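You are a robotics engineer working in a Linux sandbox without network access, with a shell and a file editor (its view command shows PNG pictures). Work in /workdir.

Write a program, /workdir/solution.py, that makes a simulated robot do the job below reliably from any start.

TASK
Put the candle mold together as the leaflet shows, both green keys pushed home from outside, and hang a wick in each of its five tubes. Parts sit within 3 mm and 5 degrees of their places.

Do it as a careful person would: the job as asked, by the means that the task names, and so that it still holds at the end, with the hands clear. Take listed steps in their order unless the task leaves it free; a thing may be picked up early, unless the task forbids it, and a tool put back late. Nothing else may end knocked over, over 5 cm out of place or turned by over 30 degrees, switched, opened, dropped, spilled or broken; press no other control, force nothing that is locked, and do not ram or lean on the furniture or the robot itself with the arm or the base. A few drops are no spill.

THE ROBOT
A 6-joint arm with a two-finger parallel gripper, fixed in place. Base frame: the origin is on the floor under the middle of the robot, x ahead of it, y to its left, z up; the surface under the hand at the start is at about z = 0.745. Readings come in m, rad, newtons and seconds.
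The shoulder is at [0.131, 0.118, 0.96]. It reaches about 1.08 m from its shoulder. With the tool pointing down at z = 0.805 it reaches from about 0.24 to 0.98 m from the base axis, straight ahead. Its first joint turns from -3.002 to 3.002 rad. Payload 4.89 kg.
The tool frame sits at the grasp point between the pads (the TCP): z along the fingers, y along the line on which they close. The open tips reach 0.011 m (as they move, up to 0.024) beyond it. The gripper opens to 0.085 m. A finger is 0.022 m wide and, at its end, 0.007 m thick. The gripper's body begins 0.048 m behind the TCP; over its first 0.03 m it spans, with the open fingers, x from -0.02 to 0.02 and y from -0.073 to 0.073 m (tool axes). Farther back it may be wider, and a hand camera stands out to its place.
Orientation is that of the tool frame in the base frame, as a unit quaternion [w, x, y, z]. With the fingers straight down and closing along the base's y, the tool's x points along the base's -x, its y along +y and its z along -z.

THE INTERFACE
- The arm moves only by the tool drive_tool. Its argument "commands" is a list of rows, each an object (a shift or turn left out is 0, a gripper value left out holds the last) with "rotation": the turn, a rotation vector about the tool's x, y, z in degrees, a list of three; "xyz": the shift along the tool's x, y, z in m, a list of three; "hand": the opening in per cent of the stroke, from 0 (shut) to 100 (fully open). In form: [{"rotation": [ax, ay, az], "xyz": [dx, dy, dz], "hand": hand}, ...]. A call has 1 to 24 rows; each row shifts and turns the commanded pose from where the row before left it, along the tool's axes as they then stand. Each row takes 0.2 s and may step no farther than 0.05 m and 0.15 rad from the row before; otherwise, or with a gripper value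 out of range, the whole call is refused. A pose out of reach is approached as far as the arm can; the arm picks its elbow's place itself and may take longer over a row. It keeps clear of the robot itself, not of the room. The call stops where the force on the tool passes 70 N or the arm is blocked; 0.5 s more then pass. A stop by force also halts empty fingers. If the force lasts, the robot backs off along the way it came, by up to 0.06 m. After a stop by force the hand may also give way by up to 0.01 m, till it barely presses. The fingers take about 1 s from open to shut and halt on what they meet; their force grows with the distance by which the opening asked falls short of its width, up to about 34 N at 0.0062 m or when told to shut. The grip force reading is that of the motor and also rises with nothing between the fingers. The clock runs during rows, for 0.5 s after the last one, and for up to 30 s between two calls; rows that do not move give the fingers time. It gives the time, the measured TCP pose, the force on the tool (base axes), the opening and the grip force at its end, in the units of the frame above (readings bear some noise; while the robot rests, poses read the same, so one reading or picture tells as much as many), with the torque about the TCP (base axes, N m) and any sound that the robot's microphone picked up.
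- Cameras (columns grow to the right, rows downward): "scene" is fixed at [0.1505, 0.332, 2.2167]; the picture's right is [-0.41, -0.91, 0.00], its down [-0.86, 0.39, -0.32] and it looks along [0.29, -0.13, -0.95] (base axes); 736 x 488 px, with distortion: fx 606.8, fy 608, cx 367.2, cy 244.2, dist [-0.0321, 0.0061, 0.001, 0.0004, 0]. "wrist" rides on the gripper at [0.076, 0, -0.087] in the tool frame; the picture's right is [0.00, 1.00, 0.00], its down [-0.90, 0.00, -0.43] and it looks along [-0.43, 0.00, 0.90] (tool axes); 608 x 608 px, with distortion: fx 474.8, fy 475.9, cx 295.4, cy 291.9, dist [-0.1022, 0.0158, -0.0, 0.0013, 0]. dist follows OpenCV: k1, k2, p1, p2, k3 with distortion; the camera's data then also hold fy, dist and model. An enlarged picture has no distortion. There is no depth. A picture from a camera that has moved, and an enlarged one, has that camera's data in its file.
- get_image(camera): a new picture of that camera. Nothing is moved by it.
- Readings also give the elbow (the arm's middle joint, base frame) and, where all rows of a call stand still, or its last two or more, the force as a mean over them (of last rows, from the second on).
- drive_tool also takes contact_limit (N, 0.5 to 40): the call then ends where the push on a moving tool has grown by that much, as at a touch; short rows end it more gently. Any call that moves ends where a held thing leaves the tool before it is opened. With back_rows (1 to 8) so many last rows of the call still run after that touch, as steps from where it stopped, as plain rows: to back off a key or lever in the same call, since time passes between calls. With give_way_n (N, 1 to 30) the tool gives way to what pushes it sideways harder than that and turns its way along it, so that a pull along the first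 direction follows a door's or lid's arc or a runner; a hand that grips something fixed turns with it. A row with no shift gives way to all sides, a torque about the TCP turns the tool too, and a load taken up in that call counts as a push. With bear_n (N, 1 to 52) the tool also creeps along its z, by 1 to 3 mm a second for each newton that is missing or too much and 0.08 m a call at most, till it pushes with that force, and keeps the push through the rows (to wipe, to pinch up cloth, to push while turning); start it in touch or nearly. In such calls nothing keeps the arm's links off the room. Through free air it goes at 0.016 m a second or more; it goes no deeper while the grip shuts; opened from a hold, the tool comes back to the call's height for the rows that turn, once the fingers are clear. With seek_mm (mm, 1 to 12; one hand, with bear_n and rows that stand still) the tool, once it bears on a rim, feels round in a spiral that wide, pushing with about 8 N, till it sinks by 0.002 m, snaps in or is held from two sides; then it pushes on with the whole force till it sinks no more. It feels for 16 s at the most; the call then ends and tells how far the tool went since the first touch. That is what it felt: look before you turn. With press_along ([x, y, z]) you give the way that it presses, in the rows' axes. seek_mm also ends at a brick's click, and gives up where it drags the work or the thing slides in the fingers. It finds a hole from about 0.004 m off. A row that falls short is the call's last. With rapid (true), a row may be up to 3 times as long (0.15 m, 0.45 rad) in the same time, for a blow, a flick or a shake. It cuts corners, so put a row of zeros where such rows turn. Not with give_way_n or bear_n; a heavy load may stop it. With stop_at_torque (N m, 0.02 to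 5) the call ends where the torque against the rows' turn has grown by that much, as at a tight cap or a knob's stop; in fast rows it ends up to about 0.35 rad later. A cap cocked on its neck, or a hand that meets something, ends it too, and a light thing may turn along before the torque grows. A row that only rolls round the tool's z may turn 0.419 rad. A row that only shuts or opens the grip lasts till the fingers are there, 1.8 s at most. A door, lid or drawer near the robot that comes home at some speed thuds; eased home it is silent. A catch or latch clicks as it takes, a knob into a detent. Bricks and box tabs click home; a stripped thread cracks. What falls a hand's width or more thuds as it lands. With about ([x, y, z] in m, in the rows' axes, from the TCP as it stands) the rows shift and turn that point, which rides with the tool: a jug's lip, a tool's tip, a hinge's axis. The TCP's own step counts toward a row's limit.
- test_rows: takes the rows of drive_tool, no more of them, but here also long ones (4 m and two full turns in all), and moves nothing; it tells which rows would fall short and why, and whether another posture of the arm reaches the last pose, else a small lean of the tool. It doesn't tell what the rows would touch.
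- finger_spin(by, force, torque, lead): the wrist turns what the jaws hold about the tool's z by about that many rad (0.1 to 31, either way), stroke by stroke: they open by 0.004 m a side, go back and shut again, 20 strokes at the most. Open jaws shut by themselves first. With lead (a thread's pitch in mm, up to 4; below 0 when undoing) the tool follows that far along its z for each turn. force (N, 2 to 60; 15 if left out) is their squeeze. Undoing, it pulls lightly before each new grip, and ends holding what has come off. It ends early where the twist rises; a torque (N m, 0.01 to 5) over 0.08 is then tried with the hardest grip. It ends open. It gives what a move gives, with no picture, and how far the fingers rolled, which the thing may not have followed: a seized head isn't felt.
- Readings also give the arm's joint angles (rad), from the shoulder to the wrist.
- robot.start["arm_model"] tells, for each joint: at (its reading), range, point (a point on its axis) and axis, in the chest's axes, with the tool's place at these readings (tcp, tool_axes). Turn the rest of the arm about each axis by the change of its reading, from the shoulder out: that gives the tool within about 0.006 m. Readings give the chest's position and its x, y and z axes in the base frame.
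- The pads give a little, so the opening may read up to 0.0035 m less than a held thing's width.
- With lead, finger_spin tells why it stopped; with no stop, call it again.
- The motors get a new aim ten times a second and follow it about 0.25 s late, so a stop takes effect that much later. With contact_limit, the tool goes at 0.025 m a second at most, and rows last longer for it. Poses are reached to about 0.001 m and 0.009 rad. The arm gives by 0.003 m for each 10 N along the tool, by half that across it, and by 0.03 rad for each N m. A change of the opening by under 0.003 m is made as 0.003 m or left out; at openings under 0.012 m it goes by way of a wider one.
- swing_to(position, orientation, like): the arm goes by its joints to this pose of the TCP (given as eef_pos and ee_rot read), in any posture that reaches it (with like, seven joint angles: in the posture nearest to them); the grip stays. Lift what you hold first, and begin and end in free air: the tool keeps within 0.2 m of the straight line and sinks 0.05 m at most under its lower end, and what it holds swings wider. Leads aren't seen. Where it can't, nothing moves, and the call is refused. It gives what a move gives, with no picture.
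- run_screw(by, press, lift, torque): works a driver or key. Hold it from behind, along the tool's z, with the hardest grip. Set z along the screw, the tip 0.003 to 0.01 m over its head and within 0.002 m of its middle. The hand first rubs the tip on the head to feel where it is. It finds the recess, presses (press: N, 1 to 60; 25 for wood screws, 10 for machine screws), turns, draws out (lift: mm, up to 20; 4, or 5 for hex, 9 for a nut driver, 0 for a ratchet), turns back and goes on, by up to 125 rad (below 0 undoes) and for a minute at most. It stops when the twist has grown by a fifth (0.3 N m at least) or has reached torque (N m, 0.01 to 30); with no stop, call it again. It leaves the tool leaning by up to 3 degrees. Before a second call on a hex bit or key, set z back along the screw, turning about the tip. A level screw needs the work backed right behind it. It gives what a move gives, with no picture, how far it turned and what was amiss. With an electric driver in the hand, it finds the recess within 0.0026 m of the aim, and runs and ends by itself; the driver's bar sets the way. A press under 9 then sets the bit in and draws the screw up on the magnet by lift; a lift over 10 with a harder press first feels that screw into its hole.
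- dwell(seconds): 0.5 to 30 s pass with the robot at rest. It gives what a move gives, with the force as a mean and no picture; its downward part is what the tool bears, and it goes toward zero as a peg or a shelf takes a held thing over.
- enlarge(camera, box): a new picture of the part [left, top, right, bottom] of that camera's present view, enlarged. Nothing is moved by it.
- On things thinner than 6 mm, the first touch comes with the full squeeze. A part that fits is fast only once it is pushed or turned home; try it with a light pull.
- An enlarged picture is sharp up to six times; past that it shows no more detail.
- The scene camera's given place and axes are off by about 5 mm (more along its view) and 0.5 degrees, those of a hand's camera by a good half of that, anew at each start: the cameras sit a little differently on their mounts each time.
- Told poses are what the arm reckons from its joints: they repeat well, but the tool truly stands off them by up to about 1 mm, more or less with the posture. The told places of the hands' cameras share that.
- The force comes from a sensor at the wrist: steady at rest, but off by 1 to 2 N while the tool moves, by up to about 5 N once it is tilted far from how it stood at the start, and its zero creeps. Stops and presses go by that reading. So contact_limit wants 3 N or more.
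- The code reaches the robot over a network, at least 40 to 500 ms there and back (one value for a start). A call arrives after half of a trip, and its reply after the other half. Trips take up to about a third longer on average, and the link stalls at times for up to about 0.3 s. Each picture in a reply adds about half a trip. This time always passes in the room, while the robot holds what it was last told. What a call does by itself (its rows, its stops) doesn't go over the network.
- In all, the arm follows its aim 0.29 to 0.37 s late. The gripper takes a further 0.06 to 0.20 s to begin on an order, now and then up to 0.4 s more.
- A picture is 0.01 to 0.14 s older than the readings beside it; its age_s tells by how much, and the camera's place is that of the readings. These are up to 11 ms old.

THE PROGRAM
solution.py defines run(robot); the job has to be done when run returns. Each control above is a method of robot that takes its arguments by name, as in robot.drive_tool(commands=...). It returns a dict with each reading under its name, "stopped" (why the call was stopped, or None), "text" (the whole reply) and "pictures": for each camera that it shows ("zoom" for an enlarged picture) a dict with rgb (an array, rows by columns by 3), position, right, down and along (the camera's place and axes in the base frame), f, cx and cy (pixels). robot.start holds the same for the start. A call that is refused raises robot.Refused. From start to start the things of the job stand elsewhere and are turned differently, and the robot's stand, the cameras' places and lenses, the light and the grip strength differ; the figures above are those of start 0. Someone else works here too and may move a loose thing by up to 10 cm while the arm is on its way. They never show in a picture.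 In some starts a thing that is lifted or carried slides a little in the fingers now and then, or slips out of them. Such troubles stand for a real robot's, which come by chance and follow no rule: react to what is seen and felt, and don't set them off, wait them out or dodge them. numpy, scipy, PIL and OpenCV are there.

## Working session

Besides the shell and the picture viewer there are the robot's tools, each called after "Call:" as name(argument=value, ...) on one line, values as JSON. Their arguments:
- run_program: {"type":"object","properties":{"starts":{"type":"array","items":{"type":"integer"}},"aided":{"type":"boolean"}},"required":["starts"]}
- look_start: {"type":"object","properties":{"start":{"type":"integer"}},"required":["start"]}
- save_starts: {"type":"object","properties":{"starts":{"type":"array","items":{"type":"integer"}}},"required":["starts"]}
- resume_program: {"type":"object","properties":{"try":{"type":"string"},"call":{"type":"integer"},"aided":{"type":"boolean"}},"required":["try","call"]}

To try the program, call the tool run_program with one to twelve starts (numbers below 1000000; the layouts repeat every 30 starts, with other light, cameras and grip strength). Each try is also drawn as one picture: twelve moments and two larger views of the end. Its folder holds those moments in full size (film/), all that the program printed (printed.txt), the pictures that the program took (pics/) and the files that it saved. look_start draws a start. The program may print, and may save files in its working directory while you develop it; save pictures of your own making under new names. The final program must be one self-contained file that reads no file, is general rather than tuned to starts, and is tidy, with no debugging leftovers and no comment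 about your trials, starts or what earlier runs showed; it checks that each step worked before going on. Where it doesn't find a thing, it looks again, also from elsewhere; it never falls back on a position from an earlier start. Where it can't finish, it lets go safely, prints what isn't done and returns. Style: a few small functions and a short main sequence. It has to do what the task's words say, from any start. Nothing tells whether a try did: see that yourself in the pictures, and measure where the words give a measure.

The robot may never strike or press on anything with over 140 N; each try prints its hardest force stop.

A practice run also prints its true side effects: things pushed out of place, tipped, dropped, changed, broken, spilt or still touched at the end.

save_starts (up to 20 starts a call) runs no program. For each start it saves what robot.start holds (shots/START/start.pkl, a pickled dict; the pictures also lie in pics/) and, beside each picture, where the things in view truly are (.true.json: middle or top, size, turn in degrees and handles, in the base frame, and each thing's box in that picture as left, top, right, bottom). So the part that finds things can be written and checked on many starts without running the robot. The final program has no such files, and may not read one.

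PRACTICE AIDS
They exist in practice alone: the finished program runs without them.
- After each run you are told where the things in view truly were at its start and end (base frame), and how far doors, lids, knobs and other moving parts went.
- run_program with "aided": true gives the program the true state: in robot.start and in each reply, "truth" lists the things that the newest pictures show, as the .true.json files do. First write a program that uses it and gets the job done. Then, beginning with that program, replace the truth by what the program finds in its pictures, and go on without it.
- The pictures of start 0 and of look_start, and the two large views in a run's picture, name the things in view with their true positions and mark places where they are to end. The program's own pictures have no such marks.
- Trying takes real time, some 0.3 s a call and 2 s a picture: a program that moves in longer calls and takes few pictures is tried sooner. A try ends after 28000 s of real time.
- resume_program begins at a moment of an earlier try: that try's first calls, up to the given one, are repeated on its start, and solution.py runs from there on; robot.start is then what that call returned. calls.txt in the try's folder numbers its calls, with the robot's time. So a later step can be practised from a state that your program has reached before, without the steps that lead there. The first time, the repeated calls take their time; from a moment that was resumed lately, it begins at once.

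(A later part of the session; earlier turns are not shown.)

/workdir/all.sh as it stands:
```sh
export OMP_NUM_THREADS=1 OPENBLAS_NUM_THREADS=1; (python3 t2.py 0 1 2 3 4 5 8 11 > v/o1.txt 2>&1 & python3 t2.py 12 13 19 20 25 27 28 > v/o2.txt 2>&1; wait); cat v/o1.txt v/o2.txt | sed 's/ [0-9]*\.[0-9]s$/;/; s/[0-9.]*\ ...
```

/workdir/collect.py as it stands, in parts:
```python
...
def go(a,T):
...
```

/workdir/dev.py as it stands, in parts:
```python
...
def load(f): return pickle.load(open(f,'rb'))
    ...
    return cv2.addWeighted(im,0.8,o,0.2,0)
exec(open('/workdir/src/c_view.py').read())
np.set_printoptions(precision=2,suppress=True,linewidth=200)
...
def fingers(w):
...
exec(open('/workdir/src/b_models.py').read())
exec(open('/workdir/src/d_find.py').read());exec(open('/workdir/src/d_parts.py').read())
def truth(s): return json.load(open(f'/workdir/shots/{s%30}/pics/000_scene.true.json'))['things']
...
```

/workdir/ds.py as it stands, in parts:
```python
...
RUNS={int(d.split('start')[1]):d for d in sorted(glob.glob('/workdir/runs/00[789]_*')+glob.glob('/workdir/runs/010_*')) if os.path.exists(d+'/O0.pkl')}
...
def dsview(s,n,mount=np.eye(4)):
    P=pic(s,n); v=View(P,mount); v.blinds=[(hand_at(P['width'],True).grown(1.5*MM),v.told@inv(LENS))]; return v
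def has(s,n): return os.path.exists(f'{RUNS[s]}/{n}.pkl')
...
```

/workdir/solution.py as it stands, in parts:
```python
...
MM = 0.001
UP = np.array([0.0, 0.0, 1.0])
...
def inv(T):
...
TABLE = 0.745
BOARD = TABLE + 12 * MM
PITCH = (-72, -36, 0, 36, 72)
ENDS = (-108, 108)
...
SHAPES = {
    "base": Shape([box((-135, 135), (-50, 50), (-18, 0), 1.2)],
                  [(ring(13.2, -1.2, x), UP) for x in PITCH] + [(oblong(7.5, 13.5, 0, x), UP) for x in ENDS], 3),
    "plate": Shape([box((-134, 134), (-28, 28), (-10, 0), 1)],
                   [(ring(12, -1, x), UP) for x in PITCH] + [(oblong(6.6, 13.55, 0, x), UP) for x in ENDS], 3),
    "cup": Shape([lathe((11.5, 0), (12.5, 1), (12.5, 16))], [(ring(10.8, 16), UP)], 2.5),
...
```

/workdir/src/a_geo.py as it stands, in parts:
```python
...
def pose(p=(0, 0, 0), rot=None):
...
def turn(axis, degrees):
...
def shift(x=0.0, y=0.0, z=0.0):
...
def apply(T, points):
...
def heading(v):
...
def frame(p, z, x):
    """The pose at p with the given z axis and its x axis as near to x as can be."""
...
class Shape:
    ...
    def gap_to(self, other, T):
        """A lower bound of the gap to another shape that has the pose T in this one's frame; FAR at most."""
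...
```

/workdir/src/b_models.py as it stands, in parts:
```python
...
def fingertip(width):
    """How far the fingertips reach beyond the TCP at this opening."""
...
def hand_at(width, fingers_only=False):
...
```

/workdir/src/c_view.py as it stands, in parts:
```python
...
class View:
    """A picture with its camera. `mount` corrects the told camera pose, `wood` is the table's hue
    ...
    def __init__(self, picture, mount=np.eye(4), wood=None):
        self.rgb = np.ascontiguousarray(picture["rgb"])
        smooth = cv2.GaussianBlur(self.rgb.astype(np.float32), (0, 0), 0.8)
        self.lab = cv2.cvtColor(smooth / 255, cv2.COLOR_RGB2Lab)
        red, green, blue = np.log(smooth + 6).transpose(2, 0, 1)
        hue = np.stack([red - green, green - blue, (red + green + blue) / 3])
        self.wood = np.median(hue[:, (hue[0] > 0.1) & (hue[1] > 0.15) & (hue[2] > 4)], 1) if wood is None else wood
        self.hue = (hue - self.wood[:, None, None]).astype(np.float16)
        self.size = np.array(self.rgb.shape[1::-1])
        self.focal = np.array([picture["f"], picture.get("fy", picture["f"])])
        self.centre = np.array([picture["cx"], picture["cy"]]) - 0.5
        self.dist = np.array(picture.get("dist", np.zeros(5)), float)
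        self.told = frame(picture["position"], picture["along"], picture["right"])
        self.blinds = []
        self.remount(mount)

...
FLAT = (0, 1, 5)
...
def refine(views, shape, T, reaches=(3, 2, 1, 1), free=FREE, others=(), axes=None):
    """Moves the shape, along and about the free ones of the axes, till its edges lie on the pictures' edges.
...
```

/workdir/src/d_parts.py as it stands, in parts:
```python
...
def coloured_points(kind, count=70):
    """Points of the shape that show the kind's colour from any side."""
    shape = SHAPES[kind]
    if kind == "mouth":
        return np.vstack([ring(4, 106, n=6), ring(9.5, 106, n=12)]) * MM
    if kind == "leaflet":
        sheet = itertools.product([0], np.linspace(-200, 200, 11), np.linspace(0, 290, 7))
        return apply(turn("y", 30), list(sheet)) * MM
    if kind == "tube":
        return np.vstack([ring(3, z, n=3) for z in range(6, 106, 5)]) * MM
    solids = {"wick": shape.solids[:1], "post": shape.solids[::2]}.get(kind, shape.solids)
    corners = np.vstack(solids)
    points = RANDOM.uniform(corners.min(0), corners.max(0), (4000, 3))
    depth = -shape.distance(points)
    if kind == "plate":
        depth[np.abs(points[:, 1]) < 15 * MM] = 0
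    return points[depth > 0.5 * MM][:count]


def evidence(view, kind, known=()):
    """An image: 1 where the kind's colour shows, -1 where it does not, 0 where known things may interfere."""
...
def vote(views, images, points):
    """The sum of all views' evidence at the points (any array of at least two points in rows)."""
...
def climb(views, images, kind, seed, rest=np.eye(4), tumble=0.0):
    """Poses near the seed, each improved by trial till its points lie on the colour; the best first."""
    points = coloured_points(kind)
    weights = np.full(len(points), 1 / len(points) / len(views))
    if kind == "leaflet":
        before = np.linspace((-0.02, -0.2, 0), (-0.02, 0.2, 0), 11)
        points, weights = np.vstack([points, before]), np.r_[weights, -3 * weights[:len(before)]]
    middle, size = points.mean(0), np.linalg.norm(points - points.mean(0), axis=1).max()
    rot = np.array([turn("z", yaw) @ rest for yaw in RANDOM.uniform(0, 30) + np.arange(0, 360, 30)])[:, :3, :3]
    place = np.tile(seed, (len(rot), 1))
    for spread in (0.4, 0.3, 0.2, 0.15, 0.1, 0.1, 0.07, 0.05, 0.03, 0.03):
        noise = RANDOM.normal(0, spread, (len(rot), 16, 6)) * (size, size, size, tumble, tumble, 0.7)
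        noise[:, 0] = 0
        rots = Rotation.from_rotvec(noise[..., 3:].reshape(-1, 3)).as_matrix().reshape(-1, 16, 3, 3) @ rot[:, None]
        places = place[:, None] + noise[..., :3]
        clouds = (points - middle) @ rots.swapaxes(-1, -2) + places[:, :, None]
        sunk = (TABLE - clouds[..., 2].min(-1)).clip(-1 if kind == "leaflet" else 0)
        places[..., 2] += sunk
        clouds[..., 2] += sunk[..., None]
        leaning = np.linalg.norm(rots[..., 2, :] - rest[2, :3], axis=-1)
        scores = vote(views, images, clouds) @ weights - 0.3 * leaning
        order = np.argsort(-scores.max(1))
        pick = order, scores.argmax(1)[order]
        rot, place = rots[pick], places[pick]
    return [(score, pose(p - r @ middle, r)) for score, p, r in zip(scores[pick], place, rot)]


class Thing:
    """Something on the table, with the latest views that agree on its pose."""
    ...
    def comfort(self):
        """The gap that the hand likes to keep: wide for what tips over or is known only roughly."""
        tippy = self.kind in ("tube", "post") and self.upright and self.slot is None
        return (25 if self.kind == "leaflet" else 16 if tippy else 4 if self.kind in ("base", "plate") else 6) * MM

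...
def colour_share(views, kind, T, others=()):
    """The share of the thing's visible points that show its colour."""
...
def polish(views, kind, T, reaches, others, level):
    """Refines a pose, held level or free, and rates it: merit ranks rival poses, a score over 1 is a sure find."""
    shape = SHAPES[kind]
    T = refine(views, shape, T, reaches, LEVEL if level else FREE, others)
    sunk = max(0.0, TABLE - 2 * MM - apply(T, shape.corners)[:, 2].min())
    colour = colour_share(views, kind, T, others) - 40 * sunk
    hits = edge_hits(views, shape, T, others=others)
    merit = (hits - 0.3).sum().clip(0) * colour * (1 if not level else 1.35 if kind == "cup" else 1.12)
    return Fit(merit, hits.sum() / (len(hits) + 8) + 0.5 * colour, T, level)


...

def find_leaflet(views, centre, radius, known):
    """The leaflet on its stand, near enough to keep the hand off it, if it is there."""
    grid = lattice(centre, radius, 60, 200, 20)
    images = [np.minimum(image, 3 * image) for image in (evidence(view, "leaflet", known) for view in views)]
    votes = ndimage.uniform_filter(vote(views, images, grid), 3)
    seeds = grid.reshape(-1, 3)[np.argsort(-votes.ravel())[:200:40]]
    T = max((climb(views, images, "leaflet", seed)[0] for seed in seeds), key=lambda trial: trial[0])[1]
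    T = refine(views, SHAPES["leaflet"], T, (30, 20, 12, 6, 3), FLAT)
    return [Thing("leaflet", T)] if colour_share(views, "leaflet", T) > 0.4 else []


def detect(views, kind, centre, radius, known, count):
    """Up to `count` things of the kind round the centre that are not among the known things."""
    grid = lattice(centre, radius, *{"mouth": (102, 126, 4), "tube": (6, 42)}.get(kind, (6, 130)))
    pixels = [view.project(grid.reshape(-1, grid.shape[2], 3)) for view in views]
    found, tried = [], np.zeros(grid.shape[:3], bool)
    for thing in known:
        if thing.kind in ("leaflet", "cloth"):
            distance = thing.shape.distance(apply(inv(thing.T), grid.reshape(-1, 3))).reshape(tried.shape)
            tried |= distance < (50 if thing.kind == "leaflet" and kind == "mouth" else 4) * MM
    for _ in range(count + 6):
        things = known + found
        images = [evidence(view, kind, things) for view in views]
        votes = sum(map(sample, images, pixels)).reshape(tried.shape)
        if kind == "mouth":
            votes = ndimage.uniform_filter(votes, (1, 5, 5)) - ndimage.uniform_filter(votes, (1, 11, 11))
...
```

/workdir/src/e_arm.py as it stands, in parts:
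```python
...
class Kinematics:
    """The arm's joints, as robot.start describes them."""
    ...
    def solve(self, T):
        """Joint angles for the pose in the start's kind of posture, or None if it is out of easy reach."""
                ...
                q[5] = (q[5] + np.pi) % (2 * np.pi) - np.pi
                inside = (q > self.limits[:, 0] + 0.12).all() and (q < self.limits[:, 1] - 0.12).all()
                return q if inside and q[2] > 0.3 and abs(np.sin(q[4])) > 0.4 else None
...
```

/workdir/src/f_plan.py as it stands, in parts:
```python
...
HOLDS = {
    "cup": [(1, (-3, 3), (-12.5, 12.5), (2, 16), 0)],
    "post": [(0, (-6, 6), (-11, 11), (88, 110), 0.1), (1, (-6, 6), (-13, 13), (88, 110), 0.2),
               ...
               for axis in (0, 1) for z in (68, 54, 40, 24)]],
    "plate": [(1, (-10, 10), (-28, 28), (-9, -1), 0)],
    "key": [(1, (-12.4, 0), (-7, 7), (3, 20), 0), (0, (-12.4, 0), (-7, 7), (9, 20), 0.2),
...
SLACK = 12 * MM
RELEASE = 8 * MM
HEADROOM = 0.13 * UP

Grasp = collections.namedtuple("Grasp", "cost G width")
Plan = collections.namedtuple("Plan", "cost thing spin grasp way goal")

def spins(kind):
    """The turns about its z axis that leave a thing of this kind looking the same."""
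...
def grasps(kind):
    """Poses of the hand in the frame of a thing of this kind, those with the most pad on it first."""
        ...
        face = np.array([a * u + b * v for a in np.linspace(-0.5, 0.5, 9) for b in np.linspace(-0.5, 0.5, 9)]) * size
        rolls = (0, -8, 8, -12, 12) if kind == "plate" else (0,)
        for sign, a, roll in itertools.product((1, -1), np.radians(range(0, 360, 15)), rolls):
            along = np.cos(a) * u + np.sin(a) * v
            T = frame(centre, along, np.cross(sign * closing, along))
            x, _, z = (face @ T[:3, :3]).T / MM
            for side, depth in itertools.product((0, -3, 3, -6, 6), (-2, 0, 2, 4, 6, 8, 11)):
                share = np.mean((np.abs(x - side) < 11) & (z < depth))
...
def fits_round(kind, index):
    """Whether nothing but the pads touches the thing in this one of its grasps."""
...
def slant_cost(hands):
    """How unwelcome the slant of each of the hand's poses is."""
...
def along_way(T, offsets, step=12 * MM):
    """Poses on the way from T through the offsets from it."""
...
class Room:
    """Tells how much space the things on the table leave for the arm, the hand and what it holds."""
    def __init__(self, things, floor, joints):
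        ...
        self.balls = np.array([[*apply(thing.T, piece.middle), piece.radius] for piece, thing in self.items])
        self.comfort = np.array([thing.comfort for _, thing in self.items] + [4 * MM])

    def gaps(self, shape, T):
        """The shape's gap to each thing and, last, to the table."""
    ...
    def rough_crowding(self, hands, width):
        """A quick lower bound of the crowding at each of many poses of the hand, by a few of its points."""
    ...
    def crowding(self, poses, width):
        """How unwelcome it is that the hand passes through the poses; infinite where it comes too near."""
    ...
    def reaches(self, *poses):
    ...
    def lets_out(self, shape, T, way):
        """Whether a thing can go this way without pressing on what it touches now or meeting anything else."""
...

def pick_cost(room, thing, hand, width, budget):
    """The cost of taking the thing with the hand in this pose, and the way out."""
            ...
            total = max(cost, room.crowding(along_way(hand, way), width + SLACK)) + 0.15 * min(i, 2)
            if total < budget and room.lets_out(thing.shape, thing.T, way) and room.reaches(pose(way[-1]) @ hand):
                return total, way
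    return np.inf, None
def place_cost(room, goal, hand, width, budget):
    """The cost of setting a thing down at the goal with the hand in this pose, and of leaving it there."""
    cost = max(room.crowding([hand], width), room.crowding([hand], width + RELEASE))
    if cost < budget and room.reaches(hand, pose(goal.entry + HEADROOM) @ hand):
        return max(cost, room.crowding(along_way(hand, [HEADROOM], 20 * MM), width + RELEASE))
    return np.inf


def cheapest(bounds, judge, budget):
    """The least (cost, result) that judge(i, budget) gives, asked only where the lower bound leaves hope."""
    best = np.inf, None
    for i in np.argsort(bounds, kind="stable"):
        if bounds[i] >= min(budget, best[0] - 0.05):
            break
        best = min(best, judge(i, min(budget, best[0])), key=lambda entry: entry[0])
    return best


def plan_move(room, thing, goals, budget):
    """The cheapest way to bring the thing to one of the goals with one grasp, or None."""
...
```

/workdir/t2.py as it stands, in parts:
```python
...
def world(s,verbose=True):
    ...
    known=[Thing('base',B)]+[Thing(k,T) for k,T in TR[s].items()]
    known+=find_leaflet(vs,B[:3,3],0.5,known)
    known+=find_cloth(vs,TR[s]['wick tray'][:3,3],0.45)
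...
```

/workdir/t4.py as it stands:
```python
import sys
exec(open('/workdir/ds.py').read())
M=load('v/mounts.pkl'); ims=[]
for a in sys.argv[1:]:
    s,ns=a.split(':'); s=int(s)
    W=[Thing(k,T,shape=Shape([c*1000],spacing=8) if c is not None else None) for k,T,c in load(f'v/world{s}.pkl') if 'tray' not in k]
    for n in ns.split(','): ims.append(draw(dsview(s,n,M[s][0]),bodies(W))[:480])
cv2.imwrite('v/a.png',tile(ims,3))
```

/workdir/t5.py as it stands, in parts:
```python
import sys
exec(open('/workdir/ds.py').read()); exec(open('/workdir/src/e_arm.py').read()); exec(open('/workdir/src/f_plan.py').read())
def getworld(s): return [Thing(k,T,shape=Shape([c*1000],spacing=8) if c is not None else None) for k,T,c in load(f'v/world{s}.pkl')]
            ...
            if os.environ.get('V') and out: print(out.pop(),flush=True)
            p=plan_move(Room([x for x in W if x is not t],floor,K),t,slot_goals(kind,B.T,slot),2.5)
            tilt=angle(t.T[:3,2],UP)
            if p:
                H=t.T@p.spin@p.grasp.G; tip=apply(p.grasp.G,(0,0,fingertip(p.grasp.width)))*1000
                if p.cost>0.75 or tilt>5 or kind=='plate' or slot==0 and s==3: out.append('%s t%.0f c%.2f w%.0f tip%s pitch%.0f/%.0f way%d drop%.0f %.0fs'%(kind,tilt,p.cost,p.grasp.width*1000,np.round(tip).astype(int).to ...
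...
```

```bash
cd /workdir && python3 - <<'E'
import re
def sub(f,a,b,n=1):
    s=open(f).read(); assert a in s,(f,a); open(f,'w').write(s.replace(a,b) if n==0 else s.replace(a,b,n))
sub('src/c_view.py','''        self.wood = np.median(hue[:, (hue[0] > 0.1) & (hue[1] > 0.15) & (hue[2] > 4)], 1) if wood is None else wood
''','''        few = hue[:, ::3, ::3].reshape(3, -1).T
        wooden = (few > (0.1, 0.15, 4) if wood is None else np.abs(few - wood) < (0.08, 0.14, 0.7)).all(1)
        self.wood = np.median(few[wooden], 0) if wood is None or wooden.mean() > 0.1 else wood
''')
s=open('src/d_parts.py').read()
i=s.index('def find_leaflet'); j=s.index('def detect')
s=s[:i]+'''def find_leaflet(views, tray, known):
    """The leaflet on its stand behind the trays, near enough to keep the hand off it, if it is there."""
    images = [np.minimum(image, 3 * image) for image in (evidence(view, "leaflet", known) for view in views)]
    sheet, before = coloured_points("leaflet"), np.linspace((-0.02, -0.2, 0), (-0.02, 0.2, 0), 11)
    places = itertools.product(np.arange(0.03, 0.3, 0.015), np.arange(-0.6, 0.05, 0.02), range(-20, 21, 5))
    poses = np.array([tray @ shift(x, y, TABLE - BOARD) @ turn("z", yaw) for x, y, yaw in places])
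    votes = vote(views, images, np.vstack([sheet, before]) @ poses[:, :3, :3].swapaxes(1, 2) + poses[:, None, :3, 3])
    T = poses[(votes[:, :len(sheet)].sum(1) - 3 * votes[:, len(sheet):].sum(1)).argmax()]
    T = refine(views, SHAPES["leaflet"], T, (20, 12, 6, 3), FLAT)
    return [Thing("leaflet", T)] if colour_share(views, "leaflet", T) > 0.4 else []


'''+s[j:]
s=s.replace('''    if kind == "leaflet":
        before = np.linspace((-0.02, -0.2, 0), (-0.02, 0.2, 0), 11)
        points, weights = np.vstack([points, before]), np.r_[weights, -3 * weights[:len(before)]]
''','').replace('''    weights = np.full(len(points), 1 / len(points) / len(views))
''','').replace('.clip(-1 if kind == "leaflet" else 0)','.clip(0)').replace('vote(views, images, clouds) @ weights','vote(views, images, clouds).mean(-1) / len(views)')
open('src/d_parts.py','w').write(s)
sub('t2.py',"find_leaflet(vs,B[:3,3],0.5,known)","find_leaflet(vs,TR[s]['tube tray'],known)")
sub('ds.py',"v=View(P,mount);","v=View(P,mount,None if n=='O1' else WOOD.setdefault(s,None) if s in WOOD else WOOD.setdefault(s,dsview(s,'O1').wood));")
sub('ds.py',"def pic","WOOD={}\ndef pic")
E
time bash all.sh; export OMP_NUM_THREADS=1; cat > t.py <<'E'
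exec(open('/workdir/ds.py').read())
for s in sorted(RUNS):
    W={k:T for k,T,c in load(f'v/world{s}.pkl')}
    L=W['leaflet']; a=inv(W['tube tray'])@L
    print(s,np.round(a[:2,3]*1000),round(heading(a[:3,0])),end='; ')
E
python3 t.py
```

```text
plate 1.32; mouth 1.19 1.17 1.13 0.89 0.46 1.14 0.47 0.35 0.42 0.43 0.46; post 1.26 1.34; cup 1.12 1.23 1.21 1.17 1.15; key 1.36 1.33; tube 0.63 0.89 1.06; wick 1.26 1.18 1.21 1.26 0.53 1.22;0 [] tilts [plate 0 post 90 post 0 key 0 key 0] 42s
plate 1.37; mouth 1.19 1.20 1.14 1.05 1.05; post 1.37 1.33; cup 1.23 1.21 1.23 1.24 1.22; key 1.26 1.35; tube ; wick 1.20 1.17 1.16 1.15 1.12;1 [] tilts [plate 0 post 0 post 90 key 0 key 90] 32s
plate 1.30; mouth 1.00 1.00 0.96 1.16 0.47 0.65 0.48 0.53 0.37 0.43 0.35; post 1.32 1.31; cup 1.27 1.20 1.23 1.23 1.20; key 1.37 1.23; tube 1.19; wick 1.17 1.12 1.21 1.10 1.14;2 [] tilts [plate 0 post 0 post 0 key 0 key 0] 42s
plate 1.34; mouth 1.10 1.09 1.04 0.92 1.11; post 1.32 1.30; cup 1.23 1.19 1.18 1.16 1.16; key 1.35 1.36; tube ; wick 1.14 1.15 1.20 1.24 1.10;3 [] tilts [plate 0 post 0 post 0 key 90 key 0] 40s
plate 1.30; mouth 1.12 0.98 1.04 1.02 1.10; post 1.30 1.29; cup 1.13 1.16 1.12 1.18 1.32; key 1.28 1.35; tube ; wick 1.25 1.18 1.10 1.03 1.10;4 [] tilts [plate 0 post 90 post 90 key 0 key 0] 40s
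plate 1.36; mouth 1.08 1.20 1.14 1.30 0.93; post 1.32 1.36; cup 1.23 1.28 1.25 1.26 1.26; key 1.38 1.37; tube ; wick 1.21 1.17 1.24 1.19 1.16;5 [] tilts [plate 0 post 0 post 0 key 0 key 0] 27s
plate 1.29; mouth 0.89 0.92 1.13 1.04 0.98; post 1.18 1.19; cup 1.12 1.14 1.10 1.35 1.10; key 1.23 1.26; tube ; wick 1.14 1.09 1.18 1.12 1.11;8 [cup d4.0 a0] tilts [plate 0 post 0 post 0 key 0 key 0] 49s
plate 1.28; mouth 1.11 1.03 1.14 0.98 1.16; post 1.26 1.36; cup 1.13 1.19 1.19 1.17 1.41; key 1.34 1.39; tube ; wick 1.13 1.06 1.21 1.22 1.15;11 [] tilts [plate 0 post 90 post 0 key 0 key 0] 28s
plate 1.30; mouth 1.07 1.23 1.13 1.14 0.45 0.49 0.49 0.46 0.47 0.49 0.46; post 1.27 1.35; cup 1.22 1.20 1.20 1.23 1.20; key 1.33 1.35; tube 1.21; wick 1.18 1.11 1.19 1.18 1.24;12 [] tilts [plate 0 post 0 post 0 key 0 key 90] 31s
plate 1.37; mouth 1.14 1.29 1.22 1.09 0.54 0.41 0.41 0.44 0.66 0.43 0.30; post 1.30 1.26; cup 1.15 1.20 1.21 1.20 1.25; key 1.36 1.34; tube 1.06; wick 1.28 1.19 1.20 1.15 1.22;13 [] tilts [plate 0 post 0 post 90 key 0 key 0] 35s
plate 1.40; mouth 1.15 1.10 1.11 1.03 1.20; post 1.32 1.33; cup 1.25 1.19 1.22 1.22 1.21; key 1.32 1.34; tube ; wick 1.21 1.26 1.22 1.20 -1.24 1.21;19 [] tilts [plate 0 post 90 post 90 key 0 key 0] 26s
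plate 1.38; mouth 0.98 1.01 1.02 1.02 0.93; post 1.38 1.38; cup 1.25 1.28 1.27 1.24 1.28; key 1.42 1.35; tube ; wick 1.28 1.28 1.22 1.24 1.22;20 [] tilts [plate 0 post 0 post 90 key 0 key 0] 29s
plate 1.36; mouth 1.11 1.31 1.10 0.66 0.37 0.34 0.39 0.61 0.64 0.34 0.35; post 1.31 1.35; cup 1.11 1.18 1.19 1.19 1.15; key 1.29 1.36; tube 1.22 1.28; wick 1.19 1.25 1.13 1.15 1.20;25 [] tilts [plate 0 post 0 post 0 key 0 key 0] 40s
plate 1.32; mouth 1.23 1.04 1.20 1.07 1.15; post 1.32 1.38; cup 1.20 1.17 1.22 1.38 1.16; key 1.36 1.35; tube ; wick 1.17 1.27 1.23 1.24 1.17;27 [] tilts [plate 0 post 0 post 0 key 0 key 89] 30s
plate 1.30; mouth 1.06 1.04 1.14 1.00 0.44 0.43 0.48 0.52 0.43 0.45 0.44; post 1.27 1.28; cup 1.19 1.18 1.18 1.17 1.19; key 1.34 1.34; tube 1.25; wick 1.16 1.09 1.21 1.20 1.17;28 [] tilts [plate 0 post 0 post 0 key 0 key 0] 34s0 [ 100. -253.] 1; 1 [  95. -318.] 2; 2 [  84. -299.] 3; 3 [ 106. -300.] 4; 4 [ 111. -312.] 2; 5 [ 102. -338.] 3; 8 [  99. -378.] 3; 11 [ 107. -331.] 5; 12 [  90. -213.] 0; 13 [ 102. -281.] 0; 19 [  81. -314.] 2; 20 [ 112. -309.] 2; 25 [ 100. -314.] 3; 27 [ 100. -285.] 1; 28 [ 100. -318.] 6; 
real	5m3.101s
user	8m42.814s
sys	0m2.371s
```

```bash
cd /workdir
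python3 - <<'E'
def sub(f,a,b):
    s=open(f).read(); assert a in s,(f,a); open(f,'w').write(s.replace(a,b,1))
f='src/f_plan.py'
sub(f,'''    "cup": [(1, (-3, 3), (-12.5, 12.5), (2, 16), 0)],''','''    "cup": [(1, (-3, 3), (-12.5, 12.5), (10.5, 16), 0), (1, (-3, 3), (-12.5, 12.5), (2, 16), 0.1)],''')
sub(f,'''"plate": [(1, (-10, 10), (-28, 28), (-9, -1), 0)],''','''"plate": [(1, (x - 10, x + 10), (-28, 28), (-9, -1), abs(x) / 50) for x in (0, -20, 20)],''')
sub(f,'''itertools.product((0, -3, 3, -6, 6), (-2, 0, 2, 4, 6, 8, 11))''','''itertools.product((0, -3, 3, -5, 5, -7.5, 7.5), (-2, 0, 1.5, 3, 4.5, 6, 8, 11))''')
sub(f,'HEADROOM = 0.13 * UP','HEADROOM = 0.165 * UP')
sub(f,'"cost thing spin grasp way goal"','"cost thing spin grasp way goals"')
sub(f,'''        self.comfort = np.array([thing.comfort for _, thing in self.items] + [4 * MM])''',
'''        low = [apply(thing.T, piece.corners)[:, 2].max() < BOARD + 4 * MM for piece, thing in self.items]
        self.comfort = np.where(low + [True], 3 * MM, [thing.comfort for _, thing in self.items] + [0])''')
sub(f,'''def pick_cost(room, thing, hand, width, budget):''','''def hand_leaves(shape, T, hand, width, way):
    """Whether the open hand can go this way without brushing the thing between its fingers."""
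    return all(shape.gap_to(hand_at(width), inv(T) @ P) > 1.5 * MM for P in along_way(hand, way, 20 * MM))


def pick_cost(room, thing, hand, width, budget):''')
sub(f,'''            if total < budget and room.lets_out(thing.shape, thing.T, way) and room.reaches(pose(way[-1]) @ hand):
''','''            if (total < budget and room.lets_out(thing.shape, thing.T, way) and room.reaches(pose(way[-1]) @ hand)
                    and hand_leaves(thing.shape, thing.T, hand, width + SLACK, way)):
''')
sub(f,'''    cost = max(room.crowding([hand], width), room.crowding([hand], width + RELEASE))
    if cost < budget and room.reaches(hand, pose(goal.entry + HEADROOM) @ hand):
        return max(cost, room.crowding(along_way(hand, [HEADROOM], 20 * MM), width + RELEASE))
    return np.inf
''','''    cost = max(room.crowding([hand], width), room.crowding([hand], width + RELEASE))
    if (cost < budget and room.reaches(hand, pose(goal.entry + HEADROOM) @ hand)
            and hand_leaves(SHAPES[goal.kind], goal.T, hand, width + RELEASE, [HEADROOM])):
        return max(cost, room.crowding(along_way(hand, [HEADROOM], 20 * MM), width + RELEASE))
    return np.inf
''')
sub(f,"best[0] - 0.05","best[0] - 0.08")
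s=open(f).read()
i=s.index('def plan_move'); 
s=s[:i]+'''def cost_bounds(room, hands, costs, width):
    """The costs of the hand's poses, with a lower bound of their crowding added."""
    costs, possible = costs.copy(), np.isfinite(costs)
    if possible.any():
        costs[possible] += room.rough_crowding(hands[possible], width)
    return costs


def best_goal(room, goals, G, width, budget):
    """The cost and the choice of the best goal for a thing that is held with the hand at G in its frame."""
    hands = np.array([goal.T for goal in goals]) @ G
    costs = slant_cost(hands) + [goal.cost for goal in goals]

    def judge(i, budget):
        return costs[i] + place_cost(room, goals[i], hands[i], width, budget - costs[i]), goals[i]

    return cheapest(cost_bounds(room, hands, np.where(costs < budget, costs, np.inf), width + RELEASE), judge, budget)


def plan_move(room, thing, goals, budget):
    """The cheapest way to bring the thing to one of the goals with one grasp, or None."""
    turns, options = spins(thing.kind), grasps(thing.kind)
    relative = np.array([grasp.G for grasp in options])
    picks, places = thing.T @ np.array(turns) @ relative[:, None], np.array([goal.T for goal in goals])
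    at_pick = slant_cost(picks)
    at_place = np.array([(slant_cost(places @ G) + [goal.cost for goal in goals]).min() for G in relative])

    def judge(i, budget):
        grasp = options[i]
        budget -= grasp.cost
        bounds = cost_bounds(room, picks[i], at_pick[i], grasp.width + SLACK)
        if bounds.min() + at_place[i] > budget:
            return np.inf, None

        def judge_pick(j, budget):
            cost, way = pick_cost(room, thing, picks[i, j], grasp.width, budget - at_pick[i, j])
            return at_pick[i, j] + cost, (turns[j], grasp, way)

        place, _ = best_goal(room, goals, grasp.G, grasp.width, budget - bounds.min())
        if place > budget or not fits_round(thing.kind, i):
            return np.inf, None
        pick, choice = cheapest(bounds, judge_pick, budget - place)
        return grasp.cost + pick + place, choice

    cost, choice = cheapest([grasp.cost for grasp in options] + at_pick.min(1) + at_place, judge, budget)
    return Plan(cost, thing, *choice, goals) if cost < budget else None


# ---------------------------------------------------------------- where the parts belong

# The places of the parts in the base's frame, in the leaflet's order.
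SLOTS = {
    "cup": [shift(x * MM, 0, -8 * MM) for x in PITCH],
    "post": [shift(x * MM) for x in ENDS],
    "plate": [shift(z=90 * MM)],
    "key": [turn("z", a) @ shift(-114 * MM, 0, 90 * MM) for a in (0, 180)],
    "tube": [shift(x * MM, 0, -4 * MM) for x in PITCH],
    "wick": [shift(x * MM, 0, 102 * MM) @ turn("z", 90) for x in PITCH],
}
# How far (mm) each kind goes down into its place, and from how high over its seat it may be let go.
DEPTH = {"cup": 8, "post": 12, "plate": 33, "key": 0, "tube": 94, "wick": 85}
DROPS = {"cup": (0, 2), "tube": (0, 4, 8), "key": (0.7,)}


class Goal:
    """A place for a thing: its seat in the frame of an anchor (or of the robot), how deep it goes in
    and from how high it is let go. A key also slides in from outside."""

    def __init__(self, kind, anchor, seat, cost=0.0, depth=0.0, drop=0.0, slot=None):
        self.kind, self.anchor, self.seat, self.slot = kind, anchor, seat, slot
        self.cost, self.depth, self.drop = cost + 0.06 * drop, depth * MM, drop * MM
        self.slides = kind == "key" and slot is not None

    @property
    def T(self):
        return shift(z=self.drop) @ (self.anchor.T @ self.seat if self.anchor else self.seat)

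    @property
    def entry(self):
        return -27 * MM * self.slides * self.T[:3, 0]


def slot_goals(kind, base, slot):
    return [Goal(kind, base, SLOTS[kind][slot] @ spin, 0, DEPTH[kind], drop, slot)
            for spin, drop in itertools.product(spins(kind), DROPS.get(kind, (0,)))]
'''
open(f,'w').write(s)
sub('src/d_parts.py','''        return (25 if self.kind == "leaflet" else 16 if tippy else 4 if self.kind in ("base", "plate") else 6) * MM''',
'''        steady = self.kind in ("base", "plate") or self.slot is not None
        return (25 if self.kind == "leaflet" else 16 if tippy else 3 if steady else 6) * MM''')
sub('t5.py','slot_goals(kind,B.T,slot)','slot_goals(kind,B,slot)')
sub('t5.py','''H=t.T@p.spin@p.grasp.G;''','''goal=best_goal(Room([x for x in W if x is not t],floor,K),p.goals,p.grasp.G,p.grasp.width,9)[1]; H=t.T@p.spin@p.grasp.G;''')
s=open('t5.py').read().replace('p.goal.','goal.'); open('t5.py','w').write(s)
E
export OMP_NUM_THREADS=1 OPENBLAS_NUM_THREADS=1; (timeout 500 python3 t5.py 3 > v/o1.txt 2>&1 & timeout 500 python3 t5.py 5 > v/o2.txt 2>&1; wait); cat v/o1.txt v/o2.txt
```

```text
3 cup t0 c0.59 w25 tip[0, 0, 12] pitch15/15 way1 drop2 11s
   cup t0 c1.20 w25 tip[3, 0, 11] pitch15/15 way1 drop2 19s
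   post t0 c0.15 w12 tip[0, 0, 88] pitch0/0 way1 drop0 3s
   plate t0 c0.88 w57 tip[0, 1, -8] pitch12/12 way2 drop0 46s
   key t90 NONE 1s
   key t0 NONE 4s
   tube t0 c0.07 w27 tip[0, 0, 97] pitch0/0 way1 drop0 2s
   wick t0 c0.19 w9 tip[0, 0, 5] pitch0/0 way1 drop0 1s
5 plate t0 c0.83 w57 tip[0, 1, -8] pitch12/12 way2 drop0 40s
   key t0 NONE 3s
```

```bash
cd /workdir && export OMP_NUM_THREADS=1 OPENBLAS_NUM_THREADS=1 && cat > t.py <<'E'
import sys; sys.argv=sys.argv[:1]
exec(open('/workdir/t5.py').read())
s=3;W=getworld(s); K=Kinematics(load(f'shots/{s}/start.pkl')); B=W[0]; floor=B.T[2,3]-.018
def desc(g): return 'c%.2f w%.0f tip%s dir%s'%(g.cost,g.width*1000,np.round(apply(g.G,(0,0,fingertip(g.width)))*1000,1),g.G[:3,2].round(2))
t=[t for t in W if t.kind=='cup'][0]; room=Room([x for x in W if x is not t],floor,K)
for i,g in list(enumerate(grasps('cup'))):
    if g.G[2,2]<-.99 and abs(g.G[0,3])<1e-4 and g.G[1,1]>0:
        c,goal=best_goal(room,slot_goals('cup',B,0),g.G,g.width,9)
        print(desc(g),fits_round('cup',i),round(c,2),goal and goal.drop,[round(pick_cost(room,t,t.T@sp@g.G,g.width,9)[0],2) for sp in spins('cup')[:12]])
for kind in ('post','plate'):
    for i,t in enumerate([t for t in W if t.kind==kind]): t.T=B.T@SLOTS[kind][i]; t.slot=i
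t=[t for t in W if t.kind=='key'][1]; room=Room([x for x in W if x is not t],floor,K)
for i,g in list(enumerate(grasps('key'))):
    if g.G[2,2]<-.99 and g.G[1,1]>.9 and g.G[0,3]<-.01:
        goal=slot_goals('key',B,0)[0]
        print(desc(g),fits_round('key',i),room.gaps(hand_at(g.width),goal.T@g.G).min()*1000,best_goal(room,[goal],g.G,g.width,9)[0],pick_cost(room,t,t.T@g.G,g.width,9)[0])
E
python3 t.py
```

```text
c-0.02 w25 tip[0.  0.  2.3] dir[ 0.  0. -1.] True inf None [inf, inf, inf, inf, inf, inf, inf, inf, inf, inf, inf, inf]
c-0.02 w25 tip[0.  0.  5.3] dir[ 0.  0. -1.] True inf None [inf, inf, inf, inf, inf, inf, inf, inf, inf, inf, inf, inf]
c-0.01 w25 tip[0.  0.  7.3] dir[ 0.  0. -1.] True 0.46 0.002 [inf, inf, inf, inf, inf, inf, inf, inf, inf, inf, inf, inf]
c-0.01 w25 tip[0.  0.  8.8] dir[ 0.  0. -1.] True 0.13 0.002 [inf, inf, inf, inf, inf, inf, inf, inf, inf, inf, inf, inf]
c-0.01 w25 tip[ 0.   0.  10.3] dir[ 0.  0. -1.] True 0.06 0.0 [inf, inf, inf, inf, inf, inf, inf, inf, inf, inf, inf, inf]
c0.07 w25 tip[ 0.   0.  11.8] dir[ 0.  0. -1.] True 0.0 0.0 [inf, inf, inf, inf, inf, inf, inf, inf, inf, inf, inf, inf]
c0.08 w25 tip[ 0.  0. -2.] dir[ 0.  0. -1.] True inf None [inf, inf, inf, inf, inf, inf, inf, inf, inf, inf, inf, inf]
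c0.08 w25 tip[0. 0. 1.] dir[ 0.  0. -1.] True inf None [inf, inf, inf, inf, inf, inf, inf, inf, inf, inf, inf, inf]
c0.11 w25 tip[0. 0. 3.] dir[ 0.  0. -1.] True inf None [inf, inf, inf, inf, inf, inf, inf, inf, inf, inf, inf, inf]
c0.17 w25 tip[0.  0.  4.5] dir[ 0.  0. -1.] True inf None [inf, inf, inf, inf, inf, inf, inf, inf, inf, inf, inf, inf]
c0.26 w25 tip[0. 0. 6.] dir[ 0.  0. -1.] True inf None [inf, inf, inf, inf, inf, inf, inf, inf, inf, inf, inf, inf]
c0.38 w25 tip[ 0.   0.  13.3] dir[ 0.  0. -1.] True 0.0 0.0 [inf, inf, inf, inf, inf, inf, inf, inf, inf, inf, inf, inf]
c0.39 w25 tip[0.  0.  7.5] dir[ 0.  0. -1.] True 0.37 0.002 [inf, inf, inf, inf, inf, inf, inf, inf, inf, inf, inf, inf]
c0.48 w25 tip[0. 0. 9.] dir[ 0.  0. -1.] True 0.12 0.002 [inf, inf, inf, inf, inf, inf, inf, inf, inf, inf, inf, inf]
c0.77 w25 tip[-0.  0. 11.] dir[ 0.  0. -1.] True 0.0 0.0 [inf, inf, inf, inf, inf, inf, inf, inf, inf, inf, inf, inf]
c0.10 w14 tip[-11.2   0.    0.5] dir[ 0.  0. -1.] True 0.19999966025352478 inf inf
c0.15 w14 tip[-11.2   0.    3.5] dir[ 0.  0. -1.] True 0.19999966025352478 inf 0.0
c0.20 w14 tip[-13.7   0.    0.5] dir[ 0.  0. -1.] True 1.2000000569969416 0.41201061489206925 inf
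c0.23 w14 tip[-11.2   0.    5.5] dir[ 0.  0. -1.] True 0.19999966025352478 inf 0.0
c0.23 w14 tip[-11.2   0.    7. ] dir[ 0.  0. -1.] True 0.19999966025352478 inf 0.0
c0.28 w14 tip[-13.7   0.    3.5] dir[ 0.  0. -1.] True 2.7000000700354576 0.05201063769084549 0.0
c0.34 w14 tip[-11.2   0.    8.5] dir[ 0.  0. -1.] True 0.19999966025352478 inf 0.0
c0.37 w14 tip[-13.7   0.    5.5] dir[ 0.  0. -1.] True 2.7000000700354576 0.05201063769084549 0.0
c0.38 w14 tip[-13.7   0.    7. ] dir[ 0.  0. -1.] True 2.7000000700354576 0.05201063769084549 0.0
c0.48 w14 tip[-11.2   0.   10. ] dir[ 0.  0. -1.] True 0.19999966025352478 inf 0.0
c0.49 w14 tip[-13.7   0.    8.5] dir[ 0.  0. -1.] True 2.7000000700354576 0.05201063769084549 0.0
c0.56 w14 tip[-11.2   0.   11.5] dir[ 0.  0. -1.] True 0.19999966025352478 inf 0.0
c0.63 w14 tip[-13.7   0.   10. ] dir[ 0.  0. -1.] True 2.7000000700354576 0.05201063769084549 0.0
c0.65 w14 tip[-11.2   0.   13.5] dir[ 0.  0. -1.] True 0.19999966025352478 inf 0.0
c0.70 w14 tip[-13.7   0.   11.5] dir[ 0.  0. -1.] True 2.7000000700354576 0.05201063769084549 0.0
c0.80 w14 tip[-13.7   0.   13.5] dir[ 0.  0. -1.] True 2.7000000700354576 0.05201063769084549 0.0
```

```bash
cd /workdir && export OMP_NUM_THREADS=1 OPENBLAS_NUM_THREADS=1 && cat > t.py <<'E'
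import sys; sys.argv=sys.argv[:1]
exec(open('/workdir/t5.py').read())
import cProfile,pstats
s=3;W=getworld(s); K=Kinematics(load(f'shots/{s}/start.pkl')); B=W[0]; floor=B.T[2,3]-.018
def desc(g): return 'c%.2f w%.0f tip%s dir%s'%(g.cost,g.width*1000,np.round(apply(g.G,(0,0,fingertip(g.width)))*1000,1),g.G[:3,2].round(2))
def prof(kind,k,slot):
    t=[t for t in W if t.kind==kind][k]; room=Room([x for x in W if x is not t],floor,K)
    t0=time.time(); print(kind,len(grasps(kind)),time.time()-t0)
    pr=cProfile.Profile(); p=pr.runcall(plan_move,room,t,slot_goals(kind,B,slot),2.5); print(p and (p.cost,desc(p.grasp)))
    st=pstats.Stats(pr).stats
    for f,(cc,nc,tt,ct,_) in sorted(st.items(),key=lambda x:-x[1][3])[:16]: print('   %s n%d %.1f/%.1f'%(f[2][:20],nc,tt,ct),end='')
    print()
prof('cup',0,0)
for kind in ('cup','post'):
    for i,t in enumerate([t for t in W if t.kind==kind]): t.T=B.T@SLOTS[kind][i]; t.slot=i
prof('plate',0,0)
for kind in ('plate',):
    for i,t in enumerate([t for t in W if t.kind==kind]): t.T=B.T@SLOTS[kind][i]; t.slot=i
t=[t for t in W if t.kind=='key'][1]; room=Room([x for x in W if x is not t],floor,K)
for i,g in list(enumerate(grasps('key'))):
    if g.G[2,2]<-.99 and abs(g.G[1,1])>.9 and g.G[0,3]<-.013 and g.cost<.3:
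        goal=slot_goals('key',B,1)[0]
        print(desc(g),fits_round('key',i),best_goal(room,[goal],g.G,g.width,9)[0],pick_cost(room,t,t.T@g.G,g.width,9)[0],K.solve(goal.T@g.G),K.solve(t.T@g.G))
E
python3 t.py
```

```text
cup 4884 0.14365887641906738
(np.float64(0.594752325451224), 'c0.09 w25 tip[-0.4  0.  11.8] dir[-0.26  0.   -0.97]')
   plan_move n1 0.1/9.6   cheapest n619 0.0/9.4   judge n752 0.0/9.4   best_goal n518 0.0/5.3   crowding n2225 0.0/5.1   gaps n3191 0.3/5.0   gap_to n17456 0.7/4.1   judge n776 0.0/3.9   place_cost n776 0.0/3.9   cost_bounds n1270 0.0/3.0   rough_crowding n1270 1.4/3.0   distance n46314 0.6/2.6   <method 'reduce' of  n604351 2.2/2.2   judge_pick n283 0.0/2.1   pick_cost n283 0.0/2.1   <method 'all' of 'nu n53624 0.0/1.3
plate 37980 1.0965819358825684
(np.float64(0.8787111170506823), 'c0.13 w57 tip[ 0.   0.6 -7.7] dir[ 0.    0.21 -0.98]')
   plan_move n1 0.1/38.4   cheapest n2429 0.0/37.2   judge n1758 0.0/37.2   best_goal n1236 0.0/23.6   crowding n6533 0.1/22.9   gaps n17294 1.4/22.8   judge n1256 0.0/22.5   place_cost n1256 0.0/22.5   gap_to n90775 3.7/20.2   distance n264640 2.9/12.9   judge_pick n1376 0.0/11.1   pick_cost n1376 0.0/11.1   <built-in method bui n14820 0.0/10.8   reaches n1244 0.0/6.7   <genexpr> n3694 0.0/6.7   <method 'reduce' of  n2749445 6.4/6.4
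c0.20 w14 tip[-13.7   0.    0.5] dir[ 0.  0. -1.] True inf inf None [-0.59  0.36  2.23  2.59  1.57  0.02]
c0.20 w14 tip[-13.7   0.    0.5] dir[ 0.  0. -1.] True 0.4120044343370601 inf [-0.02  0.54  1.58  2.12  1.57 -0.17] None
c0.28 w14 tip[-13.7   0.    3.5] dir[ 0.  0. -1.] True inf 0.0 None [-0.59  0.35  2.23  2.58  1.57  0.02]
c0.28 w14 tip[-13.7   0.    3.5] dir[ 0.  0. -1.] True 0.05200445713583633 inf [-0.02  0.53  1.58  2.12  1.57 -0.17] None
```

```bash
cd /workdir && python3 - <<'E'
def sub(f,a,b):
    s=open(f).read(); assert a in s,(f,a); open(f,'w').write(s.replace(a,b,1))
f='src/f_plan.py'
sub(f,'''    """The least (cost, result) that judge(i, budget) gives, asked only where the lower bound leaves hope."""
    best = np.inf, None
    for i in np.argsort(bounds, kind="stable"):
        if bounds[i] >= min(budget, best[0] - 0.08):
            break
        best = min(best, judge(i, min(budget, best[0])), key=lambda entry: entry[0])
    return best
''','''    """Nearly the least (cost, result) that judge(i, budget) gives, asked only where the lower bound leaves hope."""
    best, gain = (np.inf, None), 0.04
    for i in np.argsort(bounds, kind="stable"):
        if bounds[i] >= min(budget, best[0] - gain):
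            break
        cost, result = judge(i, min(budget, best[0]))
        if cost < min(budget, best[0]):
            best = cost, result
        gain += 0.003 * np.isfinite(best[0])
    return best
''')
sub(f,'''        place, _ = best_goal(room, goals, grasp.G, grasp.width, budget - bounds.min())
        if place > budget or not fits_round(thing.kind, i):
            return np.inf, None
        pick, choice = cheapest(bounds, judge_pick, budget - place)
        return grasp.cost + pick + place, choice
''','''        pick, choice = cheapest(bounds, judge_pick, budget - at_place[i])
        if choice is None or not fits_round(thing.kind, i):
            return np.inf, None
        return grasp.cost + pick + best_goal(room, goals, grasp.G, grasp.width, budget - pick)[0], choice
''')
sub(f,'''        rolls = (0, -8, 8, -12, 12) if kind == "plate" else (0,)
        for sign, a, roll in itertools.product((1, -1), np.radians(range(0, 360, 15)), rolls):''','''        rolls = (0, -8, 8, -12, 12) if kind == "plate" else (0,)
        sides = {"plate": (0,), "key": (0, -3, 3, -5, 5, -7.5, 7.5)}.get(kind, (0, -3, 3, -6, 6))
        for sign, a, roll in itertools.product((1, -1), np.radians(range(0, 360, 15)), rolls):''')
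sub(f,"itertools.product((0, -3, 3, -5, 5, -7.5, 7.5), (-2","itertools.product(sides, (-2")
sub('src/e_arm.py',"self.limits[:, 0] + 0.12).all() and (q < self.limits[:, 1] - 0.12)","self.limits[:, 0] + 0.08).all() and (q < self.limits[:, 1] - 0.08)")
sub('t5.py',"slot_goals(kind,B,slot)","slot_goals(kind,B,slot)+(slot_goals(kind,B,1-slot) if kind=='key' else [])")
E
export OMP_NUM_THREADS=1 OPENBLAS_NUM_THREADS=1; (timeout 560 python3 t5.py 0 1 2 3 4 5 8 11 > v/o1.txt 2>&1 & timeout 560 python3 t5.py 12 13 19 20 25 27 28 > v/o2.txt 2>&1; wait); cat v/o1.txt v/o2.txt | grep -v "^   plate.*c0.[5-9]"
```

```text
0 post t90 NONE 2s
   tube t76 NONE 3s
1 post t90 NONE 1s
   key t0 c1.12 w14 tip[-13, 0, 7] pitch15/15 way1 drop1 9s
   key t90 NONE 0s
2 cup t42 c0.39 w25 tip[-4, 0, 11] pitch27/15 way1 drop2 3s
   tube t89 c1.41 w27 tip[0, 0, 95] pitch59/30 way2 drop8 8s
3 cup t0 c0.59 w25 tip[0, 0, 12] pitch15/15 way1 drop2 6s
   cup t0 c1.20 w25 tip[3, 0, 11] pitch15/15 way1 drop2 9s
   cup t0 c0.82 w25 tip[-6, 0, 13] pitch15/15 way1 drop0 4s
   post t0 c0.15 w12 tip[0, 0, 88] pitch0/0 way1 drop0 1s
   key t90 NONE 2s
   key t0 NONE 27s
   tube t0 c0.07 w27 tip[0, 0, 97] pitch0/0 way1 drop0 1s
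   tube t0 c0.83 w27 tip[-7, 0, 99] pitch15/15 way1 drop0 23s
   wick t0 c0.19 w9 tip[0, 0, 5] pitch0/0 way1 drop0 0s
4 cup t90 c1.27 w25 tip[4, 0, 18] pitch30/60 way1 drop2 7s
   post t90 c1.13 w36 tip[0, 0, 64] pitch45/45 way1 drop0 1s
   post t90 c0.85 w12 tip[0, -6, 93] pitch45/45 way1 drop0 1s
   key t0 c2.16 w14 tip[-2, 0, 18] pitch45/45 way1 drop1 15s
5 plate t0 c0.83 w57 tip[0, 1, -8] pitch12/12 way2 drop0 3s
   key t0 NONE 35s
   tube t0 c0.83 w27 tip[-7, 0, 99] pitch15/15 way1 drop0 30s
8 cup t90 NONE 1s
11 cup t90 c1.37 w25 tip[6, 0, 17] pitch30/60 way1 drop2 4s
   post t90 NONE 2s
12 cup t46 c0.42 w25 tip[-4, 0, 11] pitch31/15 way1 drop2 2s
   key t90 NONE 0s
   tube t89 c1.46 w27 tip[0, 0, 96] pitch44/45 way2 drop8 5s
13 cup t0 NONE 9s
   post t90 c0.87 w12 tip[0, -8, 91] pitch45/45 way1 drop0 1s
   key t0 NONE 16s
   tube t89 c1.35 w27 tip[-2, 0, 98] pitch44/45 way2 drop8 6s
19 post t90 c0.88 w12 tip[0, -8, 91] pitch45/45 way1 drop0 0s
   post t90 NONE 1s
20 post t90 c1.03 w36 tip[-1, 0, 63] pitch45/45 way1 drop0 1s
   key t0 c0.94 w14 tip[-14, 0, 7] pitch0/0 way1 drop1 2s
   tube t0 c1.00 w27 tip[0, 0, 99] pitch15/15 way1 drop0 12s
   tube t0 c0.84 w27 tip[-7, 0, 99] pitch15/15 way1 drop0 24s
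   tube t0 c1.14 w27 tip[7, 0, 100] pitch30/30 way1 drop4 27s
   tube t0 c0.79 w27 tip[-7, 0, 99] pitch15/15 way1 drop0 28s
25 plate t0 c0.85 w57 tip[0, 1, -8] pitch12/12 way2 drop0 4s
   key t0 NONE 4s
   tube t89 c1.32 w27 tip[-2, 0, 98] pitch44/45 way2 drop8 7s
   tube t89 c1.19 w27 tip[-2, 0, 98] pitch44/45 way1 drop8 2s
27 cup t47 c0.42 w25 tip[-4, 0, 11] pitch32/15 way1 drop2 3s
   cup t90 c1.15 w25 tip[4, 0, 18] pitch30/60 way1 drop2 9s
   cup t0 NONE 17s
   key t89 NONE 1s
28 plate t0 c0.84 w57 tip[0, 1, -8] pitch12/12 way2 drop0 4s
   tube t89 c1.44 w27 tip[0, 0, 95] pitch59/30 way2 drop8 14s
```

```bash
cd /workdir && export OMP_NUM_THREADS=1 OPENBLAS_NUM_THREADS=1 && cat > t.py <<'E'
import sys; sys.argv=sys.argv[:1]
exec(open('/workdir/t5.py').read())
def desc(g): return 'c%.2f w%.0f tip%s dir%s'%(g.cost,g.width*1000,np.round(apply(g.G,(0,0,fingertip(g.width)))*1000,1),g.G[:3,2].round(2))
def why(room,H,w):
    g=room.gaps(hand_at(w),H); i=(g/room.comfort).argmin(); return '%s %.1f'%((room.items[i][1].kind if i<len(room.items) else 'floor'),g[i]*1000)
for s,kind,pred in ((3,'tube',lambda g:abs(g.G[0,3])<1e-4),(13,'key',lambda g:g.G[0,3]<-.013),(25,'key',lambda g:g.G[0,3]<-.013),(13,'cup',lambda g:abs(g.G[0,3])<1e-4),(27,'cup',lambda g:abs(g.G[0,3])<1e-4)):
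    W=getworld(s); K=Kinematics(load(f'shots/{s}/start.pkl')); B=W[0]; floor=B.T[2,3]-.018
    for k in SLOTS:
        if k==kind: break
        for i,t in enumerate([t for t in W if t.kind==k]): t.T=B.T@SLOTS[k][i]; t.slot=i
    gs=[g for g in grasps(kind) if g.G[2,2]<-.99 and abs(g.G[1,1])>.9 and pred(g) and .003<apply(g.G,(0,0,fingertip(g.width)))[2]-{'tube':.094,'cup':.007}.get(kind,0)<.0045][:2]
    for slot,t in enumerate([t for t in W if t.kind==kind]):
        room=Room([x for x in W if x is not t],floor,K)
        for g in gs[:2 if kind=='key' else 1]:
            pc=[pick_cost(room,t,t.T@sp@g.G,g.width,9)[0] for sp in spins(kind)]
            print(s,kind,slot,'place %.2f'%best_goal(room,slot_goals(kind,B,slot),g.G,g.width,9)[0],'pick %.2f'%min(pc),[why(room,t.T@sp@g.G,g.width+SLACK) for sp in spins(kind)[:12:3]] if min(pc)>.5 else '', room.reaches(t.T@g.G),room.lets_out(t.shape,t.T,[HEADROOM]))
        t.T=B.T@SLOTS[kind][slot]; t.slot=slot
E
python3 t.py; python3 t4.py 13:L0,L1 27:L0 25:L0 0:L0,L1
```

```text
3 tube 0 place 0.00 pick 0.00  True True
3 tube 1 place 0.00 pick 0.00  True True
3 tube 2 place 0.00 pick inf ['tube tray 4.7', 'tube tray 4.7', 'tube tray 4.7', 'tube tray 4.7'] True True
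3 tube 3 place 0.00 pick 0.24  True True
3 tube 4 place 0.00 pick 0.00  True True
13 key 0 place 0.05 pick inf ['tube -11.7'] False True
13 key 0 place 0.13 pick inf ['tube -11.7'] True True
13 key 1 place 0.13 pick 0.00  True True
13 key 1 place 0.05 pick 0.00  True True
25 key 0 place 0.13 pick inf ['tube -9.8'] True True
25 key 0 place 0.06 pick inf ['tube -9.8'] True True
25 key 1 place 0.06 pick 0.01  True True
25 key 1 place 0.12 pick 0.01  True True
13 cup 0 place 0.06 pick inf ['post -1.4', 'post -2.7', 'post -13.8', 'post -7.9'] False True
13 cup 1 place 0.06 pick 0.16  True True
13 cup 2 place 0.06 pick 0.00  False True
13 cup 3 place 0.06 pick 0.29  True True
13 cup 4 place 0.06 pick inf ['tube -5.6', 'post -4.9', 'tube -10.8', 'tube -0.1'] True True
27 cup 0 place 0.06 pick 0.00  True True
27 cup 1 place 0.06 pick 0.00  True True
27 cup 2 place 0.06 pick inf ['post -13.4', 'post -0.4', 'post -10.4', 'post -1.9'] True True
27 cup 3 place 0.06 pick inf ['floor -56.3', 'floor -74.2', 'floor -89.6', 'floor -68.3'] False True
27 cup 4 place 0.06 pick inf ['post -4.1', 'post -10.0', 'tube tray -10.1', 'tube tray -12.5'] True True
```

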